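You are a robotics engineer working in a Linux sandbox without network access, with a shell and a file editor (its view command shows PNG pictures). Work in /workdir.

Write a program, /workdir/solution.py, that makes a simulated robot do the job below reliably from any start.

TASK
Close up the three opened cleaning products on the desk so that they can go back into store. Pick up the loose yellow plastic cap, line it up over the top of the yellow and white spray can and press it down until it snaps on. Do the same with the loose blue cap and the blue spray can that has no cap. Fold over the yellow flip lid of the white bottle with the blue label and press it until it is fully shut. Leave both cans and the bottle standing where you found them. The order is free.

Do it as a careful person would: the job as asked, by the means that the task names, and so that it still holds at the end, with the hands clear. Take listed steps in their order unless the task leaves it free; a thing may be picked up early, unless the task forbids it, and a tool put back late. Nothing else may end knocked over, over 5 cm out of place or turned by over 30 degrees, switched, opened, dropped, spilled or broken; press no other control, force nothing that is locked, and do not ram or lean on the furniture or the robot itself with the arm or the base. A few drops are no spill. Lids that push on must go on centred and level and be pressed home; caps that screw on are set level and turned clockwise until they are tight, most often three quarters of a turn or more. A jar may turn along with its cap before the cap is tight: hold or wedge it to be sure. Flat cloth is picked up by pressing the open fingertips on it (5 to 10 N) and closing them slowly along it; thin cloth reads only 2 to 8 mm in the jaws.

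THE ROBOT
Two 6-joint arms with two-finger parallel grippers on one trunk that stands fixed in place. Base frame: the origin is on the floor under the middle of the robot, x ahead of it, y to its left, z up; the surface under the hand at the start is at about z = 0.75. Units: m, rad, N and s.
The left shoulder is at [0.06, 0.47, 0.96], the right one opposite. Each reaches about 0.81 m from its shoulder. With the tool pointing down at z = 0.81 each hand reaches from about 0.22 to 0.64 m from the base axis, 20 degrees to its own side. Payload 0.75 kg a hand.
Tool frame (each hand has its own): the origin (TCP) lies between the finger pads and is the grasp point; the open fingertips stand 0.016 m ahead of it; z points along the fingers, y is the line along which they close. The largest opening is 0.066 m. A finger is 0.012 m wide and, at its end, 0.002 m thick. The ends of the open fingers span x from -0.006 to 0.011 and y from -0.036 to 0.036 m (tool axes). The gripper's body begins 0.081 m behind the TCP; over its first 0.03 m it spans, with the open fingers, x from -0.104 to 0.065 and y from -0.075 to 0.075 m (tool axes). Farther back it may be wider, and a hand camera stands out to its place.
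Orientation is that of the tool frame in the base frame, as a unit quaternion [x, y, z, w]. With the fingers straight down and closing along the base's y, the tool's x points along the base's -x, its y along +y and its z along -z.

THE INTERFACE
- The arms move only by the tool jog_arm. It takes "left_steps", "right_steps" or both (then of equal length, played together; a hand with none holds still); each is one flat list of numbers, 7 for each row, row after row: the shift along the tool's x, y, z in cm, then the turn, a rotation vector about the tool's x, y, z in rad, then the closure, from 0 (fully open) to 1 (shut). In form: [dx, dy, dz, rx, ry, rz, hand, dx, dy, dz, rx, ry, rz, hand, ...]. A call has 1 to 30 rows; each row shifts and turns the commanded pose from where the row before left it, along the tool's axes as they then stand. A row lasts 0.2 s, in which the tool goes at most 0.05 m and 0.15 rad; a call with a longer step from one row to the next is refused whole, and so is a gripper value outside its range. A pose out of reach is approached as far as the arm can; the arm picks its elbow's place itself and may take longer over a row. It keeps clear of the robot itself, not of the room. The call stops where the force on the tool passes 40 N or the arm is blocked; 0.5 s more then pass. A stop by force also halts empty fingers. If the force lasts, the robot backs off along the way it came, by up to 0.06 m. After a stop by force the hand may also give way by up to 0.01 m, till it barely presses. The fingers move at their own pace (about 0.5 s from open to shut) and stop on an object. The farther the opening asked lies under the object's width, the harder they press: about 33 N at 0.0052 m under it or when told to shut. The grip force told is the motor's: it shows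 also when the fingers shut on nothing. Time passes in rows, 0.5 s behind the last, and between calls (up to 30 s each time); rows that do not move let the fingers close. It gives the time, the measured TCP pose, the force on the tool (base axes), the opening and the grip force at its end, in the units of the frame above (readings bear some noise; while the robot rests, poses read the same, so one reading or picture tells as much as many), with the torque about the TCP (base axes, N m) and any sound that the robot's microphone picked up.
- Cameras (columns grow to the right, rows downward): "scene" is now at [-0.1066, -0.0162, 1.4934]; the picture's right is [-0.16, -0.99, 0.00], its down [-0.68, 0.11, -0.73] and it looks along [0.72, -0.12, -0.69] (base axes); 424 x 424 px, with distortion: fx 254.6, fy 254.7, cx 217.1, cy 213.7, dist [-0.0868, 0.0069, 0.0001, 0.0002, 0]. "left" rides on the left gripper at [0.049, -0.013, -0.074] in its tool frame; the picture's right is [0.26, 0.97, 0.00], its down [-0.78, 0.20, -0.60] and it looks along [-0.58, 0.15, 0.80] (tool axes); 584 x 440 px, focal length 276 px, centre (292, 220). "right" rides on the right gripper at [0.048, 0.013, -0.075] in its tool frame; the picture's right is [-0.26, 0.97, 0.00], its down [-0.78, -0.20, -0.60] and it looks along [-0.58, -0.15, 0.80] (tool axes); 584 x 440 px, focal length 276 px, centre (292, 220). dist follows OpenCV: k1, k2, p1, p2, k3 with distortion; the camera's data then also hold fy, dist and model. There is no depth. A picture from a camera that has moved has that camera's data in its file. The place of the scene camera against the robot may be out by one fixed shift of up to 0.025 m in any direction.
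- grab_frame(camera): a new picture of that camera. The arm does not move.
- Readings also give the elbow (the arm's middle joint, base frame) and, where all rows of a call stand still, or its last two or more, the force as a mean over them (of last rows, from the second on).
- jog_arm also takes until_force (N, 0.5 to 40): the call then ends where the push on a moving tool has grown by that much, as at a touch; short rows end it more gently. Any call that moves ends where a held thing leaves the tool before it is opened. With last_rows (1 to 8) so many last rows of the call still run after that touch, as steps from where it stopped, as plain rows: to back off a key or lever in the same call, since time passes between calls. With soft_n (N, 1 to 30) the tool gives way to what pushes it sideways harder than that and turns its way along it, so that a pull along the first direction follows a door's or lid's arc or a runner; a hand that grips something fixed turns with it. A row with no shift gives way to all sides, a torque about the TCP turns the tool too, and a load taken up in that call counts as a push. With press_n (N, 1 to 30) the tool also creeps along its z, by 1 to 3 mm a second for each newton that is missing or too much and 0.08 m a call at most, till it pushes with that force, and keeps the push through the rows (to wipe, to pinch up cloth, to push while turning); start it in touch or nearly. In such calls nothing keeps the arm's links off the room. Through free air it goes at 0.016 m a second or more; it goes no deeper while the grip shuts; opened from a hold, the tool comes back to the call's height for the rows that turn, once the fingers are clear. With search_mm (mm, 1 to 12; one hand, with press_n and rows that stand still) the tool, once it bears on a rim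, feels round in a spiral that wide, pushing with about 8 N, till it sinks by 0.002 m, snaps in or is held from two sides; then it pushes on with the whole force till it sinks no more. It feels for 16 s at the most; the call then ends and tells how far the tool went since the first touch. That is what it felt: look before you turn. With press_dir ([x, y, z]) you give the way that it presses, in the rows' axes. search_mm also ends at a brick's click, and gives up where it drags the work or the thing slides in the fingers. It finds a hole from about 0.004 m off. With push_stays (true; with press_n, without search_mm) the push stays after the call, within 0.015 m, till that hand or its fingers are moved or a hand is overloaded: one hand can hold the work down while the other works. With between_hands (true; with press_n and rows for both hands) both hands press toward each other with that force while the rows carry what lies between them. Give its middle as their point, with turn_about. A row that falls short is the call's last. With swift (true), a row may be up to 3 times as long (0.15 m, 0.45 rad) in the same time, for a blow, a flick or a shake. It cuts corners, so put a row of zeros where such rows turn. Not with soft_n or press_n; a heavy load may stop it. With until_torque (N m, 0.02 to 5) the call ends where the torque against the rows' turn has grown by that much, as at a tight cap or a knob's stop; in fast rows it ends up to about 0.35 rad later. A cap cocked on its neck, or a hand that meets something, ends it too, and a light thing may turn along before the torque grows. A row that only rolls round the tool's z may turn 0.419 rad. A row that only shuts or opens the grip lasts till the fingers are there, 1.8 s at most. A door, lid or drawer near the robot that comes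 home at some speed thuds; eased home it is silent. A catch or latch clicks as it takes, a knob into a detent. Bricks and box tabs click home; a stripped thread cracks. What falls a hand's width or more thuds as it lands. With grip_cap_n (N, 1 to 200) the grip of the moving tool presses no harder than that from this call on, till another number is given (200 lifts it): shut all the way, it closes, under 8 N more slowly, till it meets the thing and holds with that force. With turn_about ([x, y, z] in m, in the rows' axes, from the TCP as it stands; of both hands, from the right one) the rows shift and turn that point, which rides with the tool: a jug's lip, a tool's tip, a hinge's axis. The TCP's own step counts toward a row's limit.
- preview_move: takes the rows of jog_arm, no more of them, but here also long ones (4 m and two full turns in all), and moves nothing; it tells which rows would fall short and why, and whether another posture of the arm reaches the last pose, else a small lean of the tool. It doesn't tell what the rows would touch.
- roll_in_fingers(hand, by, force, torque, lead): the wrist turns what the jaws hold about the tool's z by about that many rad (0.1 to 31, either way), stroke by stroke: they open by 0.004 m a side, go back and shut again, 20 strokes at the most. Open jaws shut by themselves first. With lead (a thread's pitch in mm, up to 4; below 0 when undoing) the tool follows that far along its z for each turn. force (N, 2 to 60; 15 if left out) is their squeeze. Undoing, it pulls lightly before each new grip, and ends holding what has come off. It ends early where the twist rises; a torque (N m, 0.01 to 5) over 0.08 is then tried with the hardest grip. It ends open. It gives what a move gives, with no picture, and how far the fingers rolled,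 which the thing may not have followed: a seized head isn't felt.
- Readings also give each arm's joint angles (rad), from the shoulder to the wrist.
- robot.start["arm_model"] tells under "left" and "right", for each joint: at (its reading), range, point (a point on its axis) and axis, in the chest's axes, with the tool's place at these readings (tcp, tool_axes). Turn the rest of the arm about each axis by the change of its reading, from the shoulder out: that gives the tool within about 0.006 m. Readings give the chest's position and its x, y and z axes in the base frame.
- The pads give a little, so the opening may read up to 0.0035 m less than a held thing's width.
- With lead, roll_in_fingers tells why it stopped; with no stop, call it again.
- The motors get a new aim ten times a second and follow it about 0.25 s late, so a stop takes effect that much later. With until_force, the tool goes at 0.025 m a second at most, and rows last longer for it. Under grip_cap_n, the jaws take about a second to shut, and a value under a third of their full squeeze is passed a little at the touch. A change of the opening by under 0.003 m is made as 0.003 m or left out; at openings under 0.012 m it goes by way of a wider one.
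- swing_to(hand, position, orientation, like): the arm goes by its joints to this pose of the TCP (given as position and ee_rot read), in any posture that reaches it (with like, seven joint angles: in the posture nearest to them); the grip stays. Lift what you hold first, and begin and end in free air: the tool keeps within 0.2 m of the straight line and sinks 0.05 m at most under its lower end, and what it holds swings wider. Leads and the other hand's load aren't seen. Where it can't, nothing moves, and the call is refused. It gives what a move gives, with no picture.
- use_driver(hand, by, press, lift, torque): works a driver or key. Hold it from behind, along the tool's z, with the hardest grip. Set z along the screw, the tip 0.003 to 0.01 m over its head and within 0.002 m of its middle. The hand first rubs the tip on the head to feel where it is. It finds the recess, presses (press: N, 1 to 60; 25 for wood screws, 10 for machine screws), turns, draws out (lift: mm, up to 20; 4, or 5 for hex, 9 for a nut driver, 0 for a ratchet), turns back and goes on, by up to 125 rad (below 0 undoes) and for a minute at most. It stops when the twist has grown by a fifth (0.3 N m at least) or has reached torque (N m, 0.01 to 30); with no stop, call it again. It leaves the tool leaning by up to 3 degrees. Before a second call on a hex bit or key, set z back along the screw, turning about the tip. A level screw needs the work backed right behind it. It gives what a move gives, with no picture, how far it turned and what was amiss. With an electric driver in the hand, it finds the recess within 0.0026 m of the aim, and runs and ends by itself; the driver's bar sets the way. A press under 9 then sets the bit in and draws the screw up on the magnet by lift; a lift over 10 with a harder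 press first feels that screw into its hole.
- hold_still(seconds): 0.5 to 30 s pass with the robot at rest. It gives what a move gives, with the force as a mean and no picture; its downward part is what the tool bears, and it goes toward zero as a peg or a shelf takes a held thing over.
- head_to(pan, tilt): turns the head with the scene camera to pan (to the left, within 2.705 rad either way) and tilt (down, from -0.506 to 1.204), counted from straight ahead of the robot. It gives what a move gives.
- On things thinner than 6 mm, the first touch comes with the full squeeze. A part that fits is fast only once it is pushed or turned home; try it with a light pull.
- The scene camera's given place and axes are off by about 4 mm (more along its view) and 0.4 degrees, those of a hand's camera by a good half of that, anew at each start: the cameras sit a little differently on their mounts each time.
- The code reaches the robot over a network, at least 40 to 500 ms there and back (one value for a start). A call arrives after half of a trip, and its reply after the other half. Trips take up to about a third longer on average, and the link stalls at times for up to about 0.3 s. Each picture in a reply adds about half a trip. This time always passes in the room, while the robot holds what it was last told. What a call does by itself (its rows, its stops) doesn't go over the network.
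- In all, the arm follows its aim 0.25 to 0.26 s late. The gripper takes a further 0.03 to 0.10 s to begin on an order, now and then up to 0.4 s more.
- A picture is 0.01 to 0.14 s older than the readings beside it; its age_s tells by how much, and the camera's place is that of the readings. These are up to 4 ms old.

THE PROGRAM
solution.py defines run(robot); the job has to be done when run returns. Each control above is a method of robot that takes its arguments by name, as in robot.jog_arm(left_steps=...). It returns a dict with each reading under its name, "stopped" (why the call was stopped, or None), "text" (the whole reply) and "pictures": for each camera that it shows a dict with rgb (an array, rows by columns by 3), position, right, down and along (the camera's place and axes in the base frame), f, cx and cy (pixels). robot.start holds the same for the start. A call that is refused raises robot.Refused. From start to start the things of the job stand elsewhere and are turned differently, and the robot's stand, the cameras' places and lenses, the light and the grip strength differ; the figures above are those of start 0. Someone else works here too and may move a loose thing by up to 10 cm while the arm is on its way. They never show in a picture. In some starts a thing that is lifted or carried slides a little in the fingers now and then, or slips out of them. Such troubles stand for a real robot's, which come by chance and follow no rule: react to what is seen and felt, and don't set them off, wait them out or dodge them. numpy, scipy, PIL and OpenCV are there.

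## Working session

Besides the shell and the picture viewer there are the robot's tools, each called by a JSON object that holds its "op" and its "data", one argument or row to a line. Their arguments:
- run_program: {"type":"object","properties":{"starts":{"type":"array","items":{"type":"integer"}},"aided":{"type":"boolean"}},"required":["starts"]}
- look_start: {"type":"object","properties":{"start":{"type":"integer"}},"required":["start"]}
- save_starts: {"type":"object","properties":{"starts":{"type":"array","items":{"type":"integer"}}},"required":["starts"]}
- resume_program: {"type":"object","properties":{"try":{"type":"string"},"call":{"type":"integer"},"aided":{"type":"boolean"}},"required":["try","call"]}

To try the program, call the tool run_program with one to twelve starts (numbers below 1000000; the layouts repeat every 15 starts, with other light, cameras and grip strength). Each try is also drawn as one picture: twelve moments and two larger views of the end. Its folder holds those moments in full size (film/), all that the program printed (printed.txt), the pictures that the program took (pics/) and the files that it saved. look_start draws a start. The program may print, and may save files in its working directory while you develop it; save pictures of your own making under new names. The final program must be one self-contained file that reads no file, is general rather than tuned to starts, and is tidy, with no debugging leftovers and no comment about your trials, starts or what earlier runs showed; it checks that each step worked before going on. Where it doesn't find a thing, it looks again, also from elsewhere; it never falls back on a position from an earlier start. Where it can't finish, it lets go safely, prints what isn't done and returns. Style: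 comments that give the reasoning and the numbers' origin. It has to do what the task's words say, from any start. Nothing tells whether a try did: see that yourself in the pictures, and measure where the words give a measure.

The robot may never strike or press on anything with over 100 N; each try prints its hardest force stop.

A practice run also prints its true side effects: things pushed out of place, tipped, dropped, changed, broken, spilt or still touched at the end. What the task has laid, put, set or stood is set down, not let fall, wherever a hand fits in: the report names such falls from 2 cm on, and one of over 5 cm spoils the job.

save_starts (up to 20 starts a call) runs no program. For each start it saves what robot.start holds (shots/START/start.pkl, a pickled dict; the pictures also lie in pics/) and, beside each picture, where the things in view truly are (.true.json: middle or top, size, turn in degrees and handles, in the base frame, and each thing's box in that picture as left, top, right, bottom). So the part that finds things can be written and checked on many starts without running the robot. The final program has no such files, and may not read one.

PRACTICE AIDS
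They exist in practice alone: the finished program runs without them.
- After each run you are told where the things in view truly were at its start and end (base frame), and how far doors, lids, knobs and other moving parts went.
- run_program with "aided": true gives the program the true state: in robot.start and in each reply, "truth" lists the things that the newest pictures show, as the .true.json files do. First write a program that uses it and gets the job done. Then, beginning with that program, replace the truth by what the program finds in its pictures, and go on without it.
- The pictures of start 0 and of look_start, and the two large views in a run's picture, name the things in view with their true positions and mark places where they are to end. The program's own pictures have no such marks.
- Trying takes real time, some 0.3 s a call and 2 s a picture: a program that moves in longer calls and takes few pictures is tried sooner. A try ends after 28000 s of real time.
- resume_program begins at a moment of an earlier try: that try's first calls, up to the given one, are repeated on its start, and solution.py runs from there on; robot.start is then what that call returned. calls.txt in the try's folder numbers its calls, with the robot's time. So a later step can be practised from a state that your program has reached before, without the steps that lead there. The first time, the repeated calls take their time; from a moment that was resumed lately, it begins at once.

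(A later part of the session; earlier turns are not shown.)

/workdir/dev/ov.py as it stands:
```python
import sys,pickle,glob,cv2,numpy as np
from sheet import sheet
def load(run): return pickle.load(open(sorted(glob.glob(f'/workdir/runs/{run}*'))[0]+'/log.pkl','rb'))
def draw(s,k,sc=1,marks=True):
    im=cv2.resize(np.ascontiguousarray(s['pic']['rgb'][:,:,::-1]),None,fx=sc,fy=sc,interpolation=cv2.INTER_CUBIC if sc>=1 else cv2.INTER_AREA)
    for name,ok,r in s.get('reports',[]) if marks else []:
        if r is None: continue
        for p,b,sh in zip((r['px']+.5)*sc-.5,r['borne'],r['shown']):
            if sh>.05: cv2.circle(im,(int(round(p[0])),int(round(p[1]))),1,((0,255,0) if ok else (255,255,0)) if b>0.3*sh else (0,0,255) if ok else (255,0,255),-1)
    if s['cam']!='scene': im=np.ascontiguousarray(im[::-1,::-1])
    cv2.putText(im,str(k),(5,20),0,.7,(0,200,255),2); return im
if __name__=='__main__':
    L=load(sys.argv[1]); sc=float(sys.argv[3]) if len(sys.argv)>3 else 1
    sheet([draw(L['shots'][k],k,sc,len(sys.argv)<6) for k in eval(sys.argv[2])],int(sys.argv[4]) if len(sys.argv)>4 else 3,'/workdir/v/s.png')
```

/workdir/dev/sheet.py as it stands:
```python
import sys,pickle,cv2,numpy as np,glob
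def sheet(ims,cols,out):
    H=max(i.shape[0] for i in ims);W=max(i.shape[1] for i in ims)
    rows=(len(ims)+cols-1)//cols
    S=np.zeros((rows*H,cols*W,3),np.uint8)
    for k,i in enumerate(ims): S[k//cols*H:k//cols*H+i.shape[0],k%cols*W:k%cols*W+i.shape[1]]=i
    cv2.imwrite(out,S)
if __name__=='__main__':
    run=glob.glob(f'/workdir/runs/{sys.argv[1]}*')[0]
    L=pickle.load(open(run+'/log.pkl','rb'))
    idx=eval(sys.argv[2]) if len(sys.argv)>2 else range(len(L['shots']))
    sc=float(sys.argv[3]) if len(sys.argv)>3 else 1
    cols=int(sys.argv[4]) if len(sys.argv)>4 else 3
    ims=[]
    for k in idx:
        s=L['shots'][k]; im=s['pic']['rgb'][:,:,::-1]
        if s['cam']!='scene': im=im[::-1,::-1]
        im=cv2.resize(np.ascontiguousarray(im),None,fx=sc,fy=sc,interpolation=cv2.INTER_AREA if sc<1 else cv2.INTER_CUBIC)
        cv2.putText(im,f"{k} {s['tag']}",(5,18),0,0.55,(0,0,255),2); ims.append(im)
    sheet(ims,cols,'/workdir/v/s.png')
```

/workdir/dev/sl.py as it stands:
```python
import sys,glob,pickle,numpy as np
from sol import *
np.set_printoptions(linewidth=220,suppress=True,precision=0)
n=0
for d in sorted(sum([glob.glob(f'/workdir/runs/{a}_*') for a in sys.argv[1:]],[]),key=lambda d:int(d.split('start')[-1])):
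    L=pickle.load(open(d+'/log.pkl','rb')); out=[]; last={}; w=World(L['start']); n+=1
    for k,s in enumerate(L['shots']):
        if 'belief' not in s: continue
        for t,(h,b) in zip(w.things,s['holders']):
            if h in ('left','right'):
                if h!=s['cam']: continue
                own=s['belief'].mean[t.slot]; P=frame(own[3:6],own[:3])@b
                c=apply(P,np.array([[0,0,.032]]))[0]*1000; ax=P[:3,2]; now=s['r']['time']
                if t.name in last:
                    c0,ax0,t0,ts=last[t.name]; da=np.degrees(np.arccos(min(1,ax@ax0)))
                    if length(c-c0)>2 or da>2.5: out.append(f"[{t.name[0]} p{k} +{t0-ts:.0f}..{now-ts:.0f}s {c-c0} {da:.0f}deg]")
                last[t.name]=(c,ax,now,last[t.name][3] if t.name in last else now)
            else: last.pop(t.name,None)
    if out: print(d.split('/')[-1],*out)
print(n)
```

{"op": "run_program", "data": {
  "starts": [100003,200011,300029,400037,500041,600053,700066,800078,900089,5007,7015,64230],
  "aided": false
}}

```text
start 100003: the program ran to its end; ended at 223 s after 136 calls; force stops 0; side effects: none; picture: runs/019_start100003/film.png
truly, at the start (base frame, m): furniture polish can middle [0.512, -0.05, 0.847], turned -48.0 degrees; air freshener can middle [0.443, -0.307, 0.847], turned 6.0 degrees; cream cleaner flip lid middle [0.47, 0.08, 0.974], turned to 110.0 degrees (shut 0.0, open 150.0); cream cleaner middle [0.44, 0.08, 0.853], turned -90.0 degrees; lid middle [0.32, -0.06, 0.776], turned -90.0 degrees; lid middle [0.32, -0.28, 0.776], turned -90.0 degrees
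truly, at the end (base frame, m): furniture polish can middle [0.512, -0.05, 0.847], turned -47.0 degrees; air freshener can middle [0.443, -0.307, 0.847], turned 6.0 degrees; cream cleaner flip lid middle [0.44, 0.08, 0.96], turned to -0.0 degrees (shut 0.0, open 150.0); lid middle [0.443, -0.307, 0.94], turned 0.0 degrees; squeegee middle [0.34, 0.62, 0.762], turned -90.0 degrees
truly, parts that move: cream cleaner flip lid turns from 0 (shut) to 150 (open) degrees: 110 at the start, -0 to 110 on the way, -0 at the end; spray trigger turns from 0 (shut) to 19 (open) degrees: -0 at the start, -0 to -0 on the way, -0 at the end; spray nozzle turns from 0 (shut) to 90 (open) degrees: 0 at the start, 0 to 0 on the way, 0 at the end
END t 223.3 calls 136 pics 25 cpu 28

start 200011: the program ran to its end; ended at 237 s after 120 calls; force stops 0; side effects: none; picture: runs/019_start200011/film.png
truly, at the start (base frame, m): furniture polish can middle [0.487, -0.068, 0.847], turned -141.0 degrees; air freshener can middle [0.341, -0.255, 0.847], turned -99.0 degrees; cream cleaner flip lid middle [0.371, 0.13, 0.974], turned to 110.0 degrees (shut 0.0, open 150.0); cream cleaner middle [0.34, 0.13, 0.853], turned -90.0 degrees; lid middle [0.22, -0.23, 0.776], turned -90.0 degrees; lid middle [0.22, -0.01, 0.776], turned -90.0 degrees
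truly, at the end (base frame, m): furniture polish can middle [0.487, -0.067, 0.847], turned -141.0 degrees; air freshener can middle [0.341, -0.255, 0.847], turned -98.0 degrees; cream cleaner flip lid middle [0.34, 0.13, 0.96], turned to -0.0 degrees (shut 0.0, open 150.0); lid middle [0.341, -0.255, 0.94], turned 120.0 degrees; squeegee middle [0.24, 0.67, 0.762], turned -90.0 degrees; paper ball middle [0.43, 0.611, 0.766], turned -90.0 degrees; paper cup middle [0.5, 0.73, 0.806], turned -90.0 degrees
truly, parts that move: cream cleaner flip lid turns from 0 (shut) to 150 (open) degrees: 110 at the start, -0 to 110 on the way, -0 at the end
END t 236.8 calls 120 pics 24 cpu 32

start 300029: the program ran to its end; ended at 222 s after 129 calls; force stops 0; side effects: none; picture: runs/019_start300029/film.png
truly, at the start (base frame, m): furniture polish can middle [0.37, -0.177, 0.847], turned -32.0 degrees; air freshener can middle [0.303, -0.332, 0.847], turned -161.0 degrees; cream cleaner flip lid middle [0.371, 0.13, 0.974], turned to 110.0 degrees (shut 0.0, open 150.0); paper ball middle [0.43, 0.611, 0.766], turned -90.0 degrees; spray head middle [0.665, -0.595, 0.884], turned -71.0 degrees; lid middle [0.22, -0.23, 0.776], turned -90.0 degrees; paper cup middle [0.5, 0.73, 0.806], turned -90.0 degrees; squeegee middle [0.24, 0.67, 0.762], turned -90.0 degrees; cream cleaner middle [0.34, 0.13, 0.853], turned -90.0 degrees; spray bottle middle [0.664, -0.59, 0.85], turned -71.0 degrees
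truly, at the end (base frame, m): furniture polish can middle [0.37, -0.177, 0.847], turned -32.0 degrees; air freshener can middle [0.303, -0.332, 0.847], turned -161.0 degrees; cream cleaner flip lid middle [0.34, 0.13, 0.96], turned to -0.0 degrees (shut 0.0, open 150.0); lid middle [0.303, -0.332, 0.94], turned 120.0 degrees; lid middle [0.37, -0.177, 0.94], turned 135.0 degrees; squeegee middle [0.24, 0.67, 0.762], turned -90.0 degrees; spray head middle [0.665, -0.595, 0.884], turned -71.0 degrees; paper ball middle [0.43, 0.611, 0.766], turned -90.0 degrees; spray trigger middle [0.676, -0.624, 0.96], turned to -0.0 degrees (shut 0.0, open 19.0); spray nozzle middle [0.683, -0.646, 0.995], turned to 0.0 degrees (shut 0.0, open 90.0)
truly, parts that move: cream cleaner flip lid turns from 0 (shut) to 150 (open) degrees: 110 at the start, -0 to 110 on the way, -0 at the end; spray trigger turns from 0 (shut) to 19 (open) degrees: -0 at the start, -0 to -0 on the way, -0 at the end; spray nozzle turns from 0 (shut) to 90 (open) degrees: 0 at the start, 0 to 0 on the way, 0 at the end
END t 221.7 calls 129 pics 24 cpu 32

start 400037: the program ran to its end; ended at 228 s after 139 calls; force stops 0; side effects: none; picture: runs/019_start400037/film.png
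truly, at the start (base frame, m): furniture polish can middle [0.383, -0.079, 0.847], turned 62.0 degrees; air freshener can middle [0.525, -0.219, 0.847], turned 84.0 degrees; cream cleaner flip lid middle [0.42, 0.13, 0.974], turned to 110.0 degrees (shut 0.0, open 150.0); cream cleaner middle [0.39, 0.13, 0.853], turned -90.0 degrees; lid middle [0.27, -0.01, 0.776], turned -90.0 degrees; lid middle [0.27, -0.23, 0.776], turned -90.0 degrees
truly, at the end (base frame, m): furniture polish can middle [0.383, -0.079, 0.847], turned 62.0 degrees; air freshener can middle [0.523, -0.22, 0.847], turned 84.0 degrees; cream cleaner flip lid middle [0.39, 0.13, 0.96], turned to -0.0 degrees (shut 0.0, open 150.0); squeegee middle [0.29, 0.67, 0.762], turned -90.0 degrees; paper ball middle [0.48, 0.611, 0.766], turned -90.0 degrees; lid middle [0.523, -0.22, 0.94], turned 153.0 degrees
truly, parts that move: cream cleaner flip lid turns from 0 (shut) to 150 (open) degrees: 110 at the start, -0 to 110 on the way, -0 at the end; spray trigger turns from 0 (shut) to 19 (open) degrees: -0 at the start, -0 to -0 on the way, -0 at the end; spray nozzle turns from 0 (shut) to 90 (open) degrees: 0 at the start, 0 to 0 on the way, 0 at the end
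END t 228.2 calls 139 pics 26 cpu 31

start 500041: the program ran to its end; ended at 205 s after 125 calls; force stops 0; side effects: none; picture: runs/019_start500041/film.png
truly, at the start (base frame, m): furniture polish can middle [0.487, -0.068, 0.847], turned -141.0 degrees; air freshener can middle [0.341, -0.255, 0.847], turned -99.0 degrees; cream cleaner flip lid middle [0.37, 0.13, 0.974], turned to 110.0 degrees (shut 0.0, open 150.0); cream cleaner middle [0.34, 0.13, 0.853], turned -90.0 degrees; lid middle [0.22, -0.23, 0.776], turned -90.0 degrees; lid middle [0.22, -0.01, 0.776], turned -90.0 degrees
truly, at the end (base frame, m): furniture polish can middle [0.487, -0.068, 0.847], turned -141.0 degrees; air freshener can middle [0.341, -0.255, 0.847], turned -99.0 degrees; cream cleaner flip lid middle [0.34, 0.13, 0.96], turned to -0.0 degrees (shut 0.0, open 150.0); lid middle [0.341, -0.255, 0.94], turned 122.0 degrees; squeegee middle [0.24, 0.67, 0.762], turned -90.0 degrees; paper ball middle [0.43, 0.611, 0.766], turned -90.0 degrees; paper cup middle [0.5, 0.73, 0.806], turned -90.0 degrees
truly, parts that move: cream cleaner flip lid turns from 0 (shut) to 150 (open) degrees: 110 at the start, -0 to 110 on the way, -0 at the end; spray trigger turns from 0 (shut) to 19 (open) degrees: -0 at the start, -0 to -0 on the way, -0 at the end
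END t 205.1 calls 125 pics 24 cpu 34

start 600053: the program ran to its end; ended at 199 s after 122 calls; force stops 0; side effects: none; picture: runs/019_start600053/film.png
truly, at the start (base frame, m): furniture polish can middle [0.367, -0.203, 0.847], turned -3.0 degrees; air freshener can middle [0.553, -0.455, 0.847], turned -114.0 degrees; cream cleaner flip lid middle [0.42, 0.08, 0.974], turned to 110.0 degrees (shut 0.0, open 150.0); lid middle [0.27, -0.28, 0.776], turned -90.0 degrees; paper ball middle [0.48, 0.561, 0.766], turned -90.0 degrees; squeegee middle [0.29, 0.62, 0.762], turned -90.0 degrees; paper cup middle [0.55, 0.68, 0.806], turned -90.0 degrees; lid middle [0.27, -0.06, 0.776], turned -90.0 degrees
truly, at the end (base frame, m): furniture polish can middle [0.369, -0.202, 0.847], turned -4.0 degrees; air freshener can middle [0.553, -0.455, 0.847], turned -113.0 degrees; cream cleaner flip lid middle [0.39, 0.08, 0.96], turned to -0.0 degrees (shut 0.0, open 150.0); lid middle [0.553, -0.455, 0.94], turned 111.0 degrees; lid middle [0.369, -0.202, 0.94], turned 165.0 degrees; squeegee middle [0.29, 0.62, 0.762], turned -90.0 degrees; paper ball middle [0.48, 0.561, 0.766], turned -90.0 degrees
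truly, parts that move: cream cleaner flip lid turns from 0 (shut) to 150 (open) degrees: 110 at the start, -0 to 110 on the way, -0 at the end; spray trigger turns from 0 (shut) to 19 (open) degrees: -0 at the start, -0 to -0 on the way, -0 at the end; spray nozzle turns from 0 (shut) to 90 (open) degrees: 0 at the start, 0 to 0 on the way, 0 at the end
END t 199.4 calls 122 pics 24 cpu 34

start 700066: the program ran to its end; ended at 202 s after 128 calls; force stops 0; side effects: none; picture: runs/019_start700066/film.png
truly, at the start (base frame, m): furniture polish can middle [0.487, -0.068, 0.847], turned -141.0 degrees; air freshener can middle [0.341, -0.255, 0.847], turned -99.0 degrees; cream cleaner flip lid middle [0.37, 0.13, 0.974], turned to 110.0 degrees (shut 0.0, open 150.0); cream cleaner middle [0.34, 0.13, 0.853], turned -90.0 degrees; lid middle [0.22, -0.23, 0.776], turned -90.0 degrees; lid middle [0.22, -0.01, 0.776], turned -90.0 degrees
truly, at the end (base frame, m): furniture polish can middle [0.488, -0.068, 0.847], turned -141.0 degrees; air freshener can middle [0.341, -0.255, 0.847], turned -99.0 degrees; cream cleaner flip lid middle [0.34, 0.13, 0.96], turned to -0.0 degrees (shut 0.0, open 150.0); lid middle [0.341, -0.255, 0.94], turned 129.0 degrees; squeegee middle [0.24, 0.67, 0.762], turned -90.0 degrees; paper ball middle [0.43, 0.611, 0.766], turned -90.0 degrees; paper cup middle [0.5, 0.73, 0.806], turned -90.0 degrees
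truly, parts that move: cream cleaner flip lid turns from 0 (shut) to 150 (open) degrees: 110 at the start, -0 to 110 on the way, -0 at the end; spray trigger turns from 0 (shut) to 19 (open) degrees: -0 at the start, -0 to -0 on the way, -0 at the end
END t 201.6 calls 128 pics 24 cpu 33

start 800078: the program ran to its end; ended at 208 s after 119 calls; force stops 0; side effects: none; picture: runs/019_start800078/film.png
truly, at the start (base frame, m): furniture polish can middle [0.367, -0.203, 0.847], turned -3.0 degrees; air freshener can middle [0.553, -0.455, 0.847], turned -114.0 degrees; cream cleaner flip lid middle [0.421, 0.08, 0.974], turned to 110.0 degrees (shut 0.0, open 150.0); lid middle [0.27, -0.28, 0.776], turned -90.0 degrees; squeegee middle [0.29, 0.62, 0.762], turned -90.0 degrees; paper ball middle [0.48, 0.561, 0.766], turned -90.0 degrees
truly, at the end (base frame, m): furniture polish can middle [0.369, -0.202, 0.847], turned -4.0 degrees; air freshener can middle [0.554, -0.455, 0.847], turned -114.0 degrees; cream cleaner flip lid middle [0.39, 0.08, 0.96], turned to -0.0 degrees (shut 0.0, open 150.0); lid middle [0.554, -0.455, 0.94], turned 112.0 degrees; lid middle [0.369, -0.202, 0.94], turned 165.0 degrees; squeegee middle [0.29, 0.62, 0.762], turned -90.0 degrees; paper ball middle [0.48, 0.561, 0.766], turned -90.0 degrees
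truly, parts that move: cream cleaner flip lid turns from 0 (shut) to 150 (open) degrees: 110 at the start, -0 to 110 on the way, -0 at the end; spray trigger turns from 0 (shut) to 19 (open) degrees: -0 at the start, -0 to -0 on the way, -0 at the end
END t 207.6 calls 119 pics 24 cpu 33

start 900089: the program ran to its end; ended at 187 s after 109 calls; force stops 0; side effects: none; picture: runs/019_start900089/film.png
truly, at the start (base frame, m): furniture polish can middle [0.37, -0.177, 0.847], turned -32.0 degrees; air freshener can middle [0.303, -0.332, 0.847], turned -161.0 degrees; cream cleaner flip lid middle [0.37, 0.13, 0.974], turned to 110.0 degrees (shut 0.0, open 150.0); cream cleaner middle [0.34, 0.13, 0.853], turned -90.0 degrees; lid middle [0.22, -0.01, 0.776], turned -90.0 degrees; lid middle [0.22, -0.23, 0.776], turned -90.0 degrees
truly, at the end (base frame, m): furniture polish can middle [0.371, -0.175, 0.847], turned -32.0 degrees; air freshener can middle [0.303, -0.332, 0.847], turned -161.0 degrees; cream cleaner flip lid middle [0.34, 0.13, 0.96], turned to -0.0 degrees (shut 0.0, open 150.0); lid middle [0.303, -0.332, 0.94], turned 120.0 degrees; lid middle [0.371, -0.175, 0.94], turned 135.0 degrees; squeegee middle [0.24, 0.67, 0.762], turned -90.0 degrees; paper ball middle [0.43, 0.611, 0.766], turned -90.0 degrees; spray head middle [0.666, -0.595, 0.884], turned -71.0 degrees; spray trigger middle [0.676, -0.624, 0.96], turned to -0.0 degrees (shut 0.0, open 19.0); spray nozzle middle [0.683, -0.646, 0.995], turned to 0.0 degrees (shut 0.0, open 90.0); paper cup middle [0.5, 0.73, 0.806], turned -90.0 degrees
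truly, parts that move: cream cleaner flip lid turns from 0 (shut) to 150 (open) degrees: 110 at the start, -0 to 110 on the way, -0 at the end; spray trigger turns from 0 (shut) to 19 (open) degrees: -0 at the start, -0 to -0 on the way, -0 at the end; spray nozzle turns from 0 (shut) to 90 (open) degrees: 0 at the start, 0 to 0 on the way, 0 at the end
END t 186.8 calls 109 pics 24 cpu 33

start 5007: the program ran to its end; ended at 198 s after 117 calls; force stops 0; side effects: none; picture: runs/019_start5007/film.png
truly, at the start (base frame, m): furniture polish can middle [0.247, -0.13, 0.847], turned -29.0 degrees; air freshener can middle [0.351, -0.433, 0.847], turned 49.0 degrees; cream cleaner flip lid middle [0.37, 0.13, 0.974], turned to 110.0 degrees (shut 0.0, open 150.0); lid middle [0.22, -0.23, 0.776], turned -90.0 degrees; paper ball middle [0.43, 0.611, 0.766], turned -90.0 degrees; paper cup middle [0.5, 0.73, 0.806], turned -90.0 degrees; squeegee middle [0.24, 0.67, 0.762], turned -90.0 degrees; lid middle [0.22, -0.01, 0.776], turned -90.0 degrees; cream cleaner middle [0.34, 0.13, 0.853], turned -90.0 degrees
truly, at the end (base frame, m): furniture polish can middle [0.248, -0.128, 0.847], turned -29.0 degrees; air freshener can middle [0.352, -0.432, 0.847], turned 49.0 degrees; cream cleaner flip lid middle [0.34, 0.13, 0.96], turned to -0.0 degrees (shut 0.0, open 150.0); lid middle [0.352, -0.432, 0.94], turned 161.0 degrees; squeegee middle [0.24, 0.67, 0.762], turned -90.0 degrees; paper ball middle [0.43, 0.611, 0.766], turned -90.0 degrees; spray head middle [0.666, -0.596, 0.884], turned -71.0 degrees; lid middle [0.248, -0.128, 0.94], turned 139.0 degrees; spray trigger middle [0.676, -0.625, 0.96], turned to -0.0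 degrees (shut 0.0, open 19.0); spray nozzle middle [0.683, -0.647, 0.995], turned to 0.0 degrees (shut 0.0, open 90.0)
truly, parts that move: cream cleaner flip lid turns from 0 (shut) to 150 (open) degrees: 110 at the start, -0 to 110 on the way, -0 at the end; spray trigger turns from 0 (shut) to 19 (open) degrees: -0 at the start, -0 to -0 on the way, -0 at the end; spray nozzle turns from 0 (shut) to 90 (open) degrees: 0 at the start, 0 to 0 on the way, 0 at the end
END t 198.1 calls 117 pics 25 cpu 31

start 7015: the program ran to its end; ended at 177 s after 112 calls; force stops 0; side effects: none; picture: runs/019_start7015/film.png
truly, at the start (base frame, m): furniture polish can middle [0.343, 0.029, 0.847], turned -95.0 degrees; air freshener can middle [0.409, -0.302, 0.847], turned 13.0 degrees; cream cleaner flip lid middle [0.421, 0.18, 0.974], turned to 110.0 degrees (shut 0.0, open 150.0); cream cleaner middle [0.39, 0.18, 0.853], turned -90.0 degrees; lid middle [0.27, -0.18, 0.776], turned -90.0 degrees; lid middle [0.27, 0.04, 0.776], turned -90.0 degrees
truly, at the end (base frame, m): furniture polish can middle [0.343, 0.029, 0.847], turned -95.0 degrees; air freshener can middle [0.41, -0.302, 0.847], turned 12.0 degrees; cream cleaner flip lid middle [0.39, 0.18, 0.96], turned to -0.0 degrees (shut 0.0, open 150.0); lid middle [0.41, -0.302, 0.94], turned 134.0 degrees; squeegee middle [0.29, 0.72, 0.762], turned -90.0 degrees; paper ball middle [0.48, 0.661, 0.766], turned -90.0 degrees
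truly, parts that move: cream cleaner flip lid turns from 0 (shut) to 150 (open) degrees: 110 at the start, -0 to 110 on the way, -0 at the end; spray trigger turns from 0 (shut) to 19 (open) degrees: -0 at the start, -0 to -0 on the way, -0 at the end; spray nozzle turns from 0 (shut) to 90 (open) degrees: 0 at the start, 0 to 0 on the way, 0 at the end
END t 176.8 calls 112 pics 24 cpu 28

start 64230: the program ran to its end; ended at 222 s after 120 calls; force stops 0; side effects: none; picture: runs/019_start64230/film.png
truly, at the start (base frame, m): furniture polish can middle [0.49, -0.238, 0.847], turned 135.0 degrees; air freshener can middle [0.395, -0.373, 0.847], turned 170.0 degrees; cream cleaner flip lid middle [0.42, 0.08, 0.974], turned to 110.0 degrees (shut 0.0, open 150.0); paper ball middle [0.48, 0.561, 0.766], turned -90.0 degrees; lid middle [0.27, -0.28, 0.776], turned -90.0 degrees; squeegee middle [0.29, 0.62, 0.762], turned -90.0 degrees; paper cup middle [0.55, 0.68, 0.806], turned -90.0 degrees; spray head middle [0.716, -0.574, 0.884], turned -71.0 degrees; spray trigger middle [0.726, -0.603, 0.96], turned to -0.0 degrees (shut 0.0, open 19.0); spray nozzle middle [0.733, -0.625, 0.995], turned to 0.0 degrees (shut 0.0, open 90.0)
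truly, at the end (base frame, m): furniture polish can middle [0.491, -0.239, 0.847], turned 135.0 degrees; air freshener can middle [0.396, -0.374, 0.847], turned 170.0 degrees; cream cleaner flip lid middle [0.39, 0.08, 0.96], turned to -0.0 degrees (shut 0.0, open 150.0); lid middle [0.396, -0.374, 0.94], turned 135.0 degrees; squeegee middle [0.29, 0.62, 0.762], turned -90.0 degrees; lid middle [0.491, -0.239, 0.94], turned 149.0 degrees; paper ball middle [0.48, 0.561, 0.766], turned -90.0 degrees
truly, parts that move: cream cleaner flip lid turns from 0 (shut) to 150 (open) degrees: 110 at the start, -0 to 110 on the way, -0 at the end; spray trigger turns from 0 (shut) to 19 (open) degrees: -0 at the start, -0 to -0 on the way, -0 at the end; spray nozzle turns from 0 (shut) to 90 (open) degrees: 0 at the start, 0 to 0 on the way, 0 at the end
END t 222.1 calls 120 pics 24 cpu 33
```

```bash
cd /workdir/dev; python su.py 019; python sl.py 019
```

```text
5007 15,-89,2L(0.18) 10,-172,5,60R(3.81) 35,150,45R(7.57) | click,snap,snap | Fz 17 | low 0.80 blue can p22 | seats a-2 0.5/0.4 -0.9/0.4 | moved ['p11 yellow cap', 'p21 blue cap'] fails [(21, 'blue cap'), (23, 'blue can')] tries 0  
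7015 15,-90,4L(0.21) 15,37,5,-60L(16.13) 15,157,5,22,5R(0.27) | click,snap,snap | Fz 16 | low 0.84 bottle p4 | seats a-1 0.5/0.6 -0.5/0.3 | moved [] fails [] tries 0  
64230 25,-90,4L(0.72) 15,142,5,30R(0.22) 15,150,15R(0.52) | click,snap,snap | Fz 17 | low 0.80 blue can p20 | seats a-1 -0.6/0.0 -1.0/0.3 | moved [] fails [] tries 0  
100003 30,-89,5L(1.08) 35,120,30R(2.69) 15,-67,5,22,5R(0.47) | click,snap,snap | Fz 16 | low 0.92 blue can p21 | seats a-1 -0.8/0.2 -0.3/0.3 | moved [] fails [] tries 0  
200011 15,-91,7L(0.18) 25,-180,45R(3.91) 10,-180,30R(7.54) | click,snap,snap | Fz 14 | low 0.74 blue can p21 | seats a-1 -1.0/0.4 0.0/0.5 | moved [] fails [] tries 0  
300029 15,-91,9L(0.17) 20,-180,45R(1.23) 10,-180,30R(4.26) | click,snap,snap | Fz 17 | low 0.64 blue can p21 | seats a-1 -1.5/0.4 -2.0/0.1 | moved [] fails [] tries 0  
400037 15,-90,8L(0.31) 10,105,52,5R(1.48) 15,150,30R(0.27) | click,snap,snap | Fz 12 | low 0.73 blue can p22 | seats a-1 0.6/0.4 0.0/0.4 | moved ['p11 yellow cap', 'p21 blue cap', 'p22 blue cap'] fails [(11, 'yellow cap'), (21, 'blue cap'), (23, 'blue can'), (24, 'blue can')] tries 0  
500041 15,-89,8L(0.17) 25,-180,45R(3.9) 10,-180,30R(7.52) | click,snap,snap | Fz 13 | low 0.69 blue can p21 | seats a-2 -0.6/0.3 -0.2/0.5 | moved [] fails [] tries 0  
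600053 25,-89,8L(0.73) 15,142,5,37,5R(0.22) 30,120,37,5R(2.85) | click,snap,snap | Fz 16 | low 0.89 yellow can p13 | seats a-1 0.4/0.2 0.2/0.9 | moved [] fails [] tries 0  
700066 15,-89,9L(0.17) 25,-180,45R(4.11) 10,-180,30R(7.41) | click,snap,snap | Fz 17 | low 0.70 blue can p21 | seats a-1 -0.8/0.2 0.3/0.6 | moved [] fails [] tries 0  
800078 25,-89,8L(0.71) 15,142,5,37,5R(0.22) 35,120,-45R(2.87) | click,snap,snap | Fz 19 | low 0.82 blue can p22 | seats a-2 0.3/0.4 0.2/1.0 | moved [] fails [] tries 0  
900089 15,-91L(0.18) 15,-180,45R(1.28) 10,-180,30R(3.75) | click,snap,snap | Fz 16 | low 0.78 blue can p21 | seats a-1 -1.2/0.2 -1.6/0.3 | moved [] fails [] tries 0  
019_start5007 [y p11 +0..10s [ 1. -0.  4.] 3deg] [b p21 +0..9s [ 8. -0.  9.] 10deg]
019_start400037 [y p11 +0..8s [-1. -0.  8.] 8deg] [b p21 +0..10s [ 2. -0.  1.] 7deg] [b p22 +10..16s [ 1. -0.  4.] 2deg]
12
```

```bash
cd /workdir/dev; python - <<'E'
from ov import *
ims=[]
for run,k in (('019_start300029',21),('019_start500041',21),('019_start400037',23),('019_start5007',23),('019_start200011',21),('019_start400037',22)):
    s=load(run)['shots'][k]; s=dict(s,reports=[r for r in s['reports'] if 'blue can' in r[0]][:1])
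    im=draw(s,k,2); ims.append(im[480:880,380:860]); print(run,[(r[1],r[2]['seen'],r[2]['good'],r[2]['all']) for r in s['reports']])
sheet(ims,3,'/workdir/v/s.png')
E
```

```text
019_start300029 [(True, np.float64(0.6745829933171884), np.float64(0.5670746135228552), np.float64(0.6418871617503653))]
019_start500041 [(True, np.float64(0.6672213376555047), np.float64(0.7420042266489428), np.float64(0.6869053104378228))]
019_start400037 [(False, np.float64(0.2950879366963741), np.float64(0.2072016746877886), np.float64(0.602237798333855))]
019_start5007 [(False, np.float64(0.1965180601640084), np.float64(0.9999999998888889), np.float64(0.588235294083045))]
019_start200011 [(True, np.float64(0.6183713333885701), np.float64(0.7047988359768143), np.float64(0.7424697073960389))]
019_start400037 [(True, np.float64(0.539445953349748), np.float64(0.7763557914604953), np.float64(0.7279028755620054))]
```

View /workdir/v/s.png

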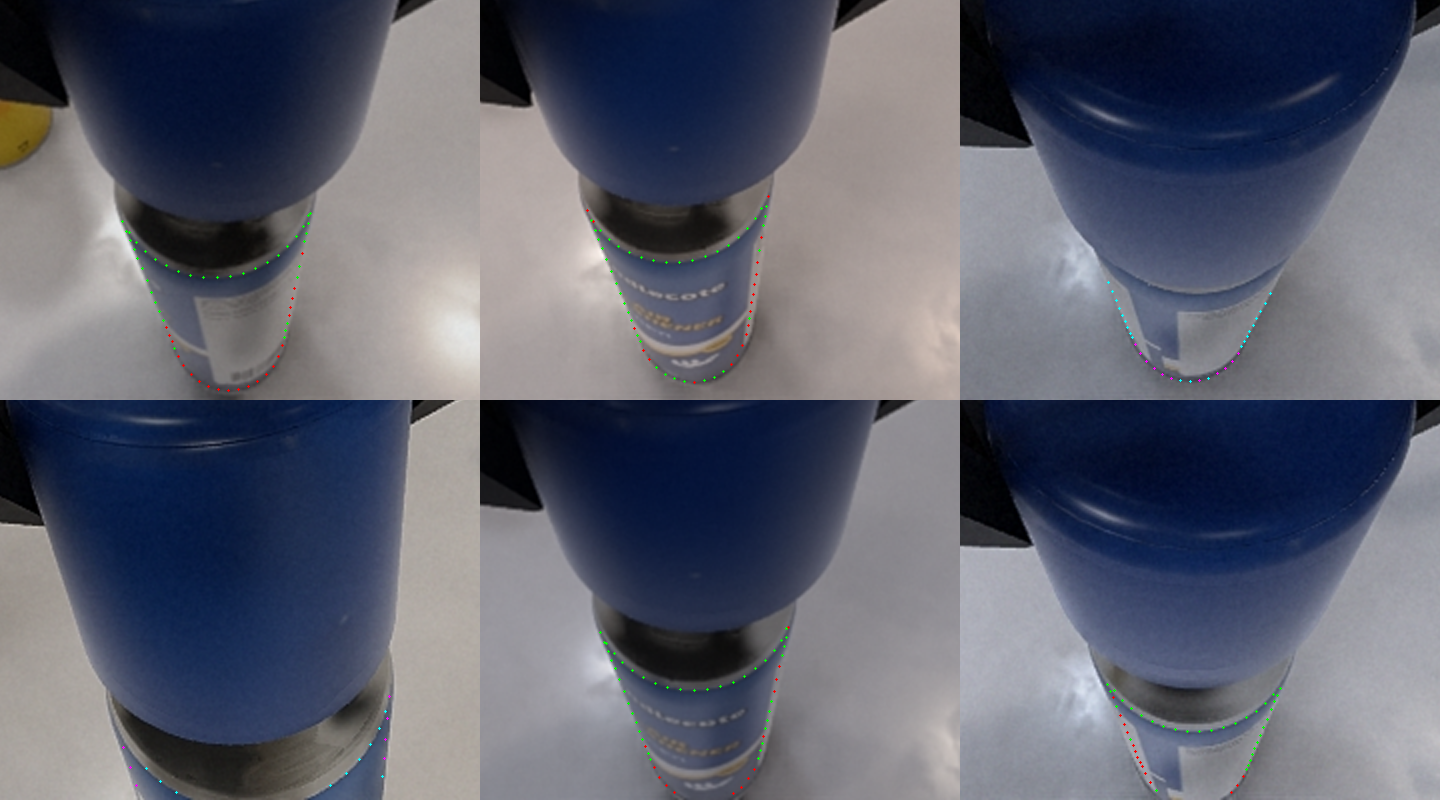

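```bash
cd /workdir/dev; python ov.py 018_start36 "[11,14,20,21,22,23]" 0.8 3 nomarks
```

```text
(no output)
```

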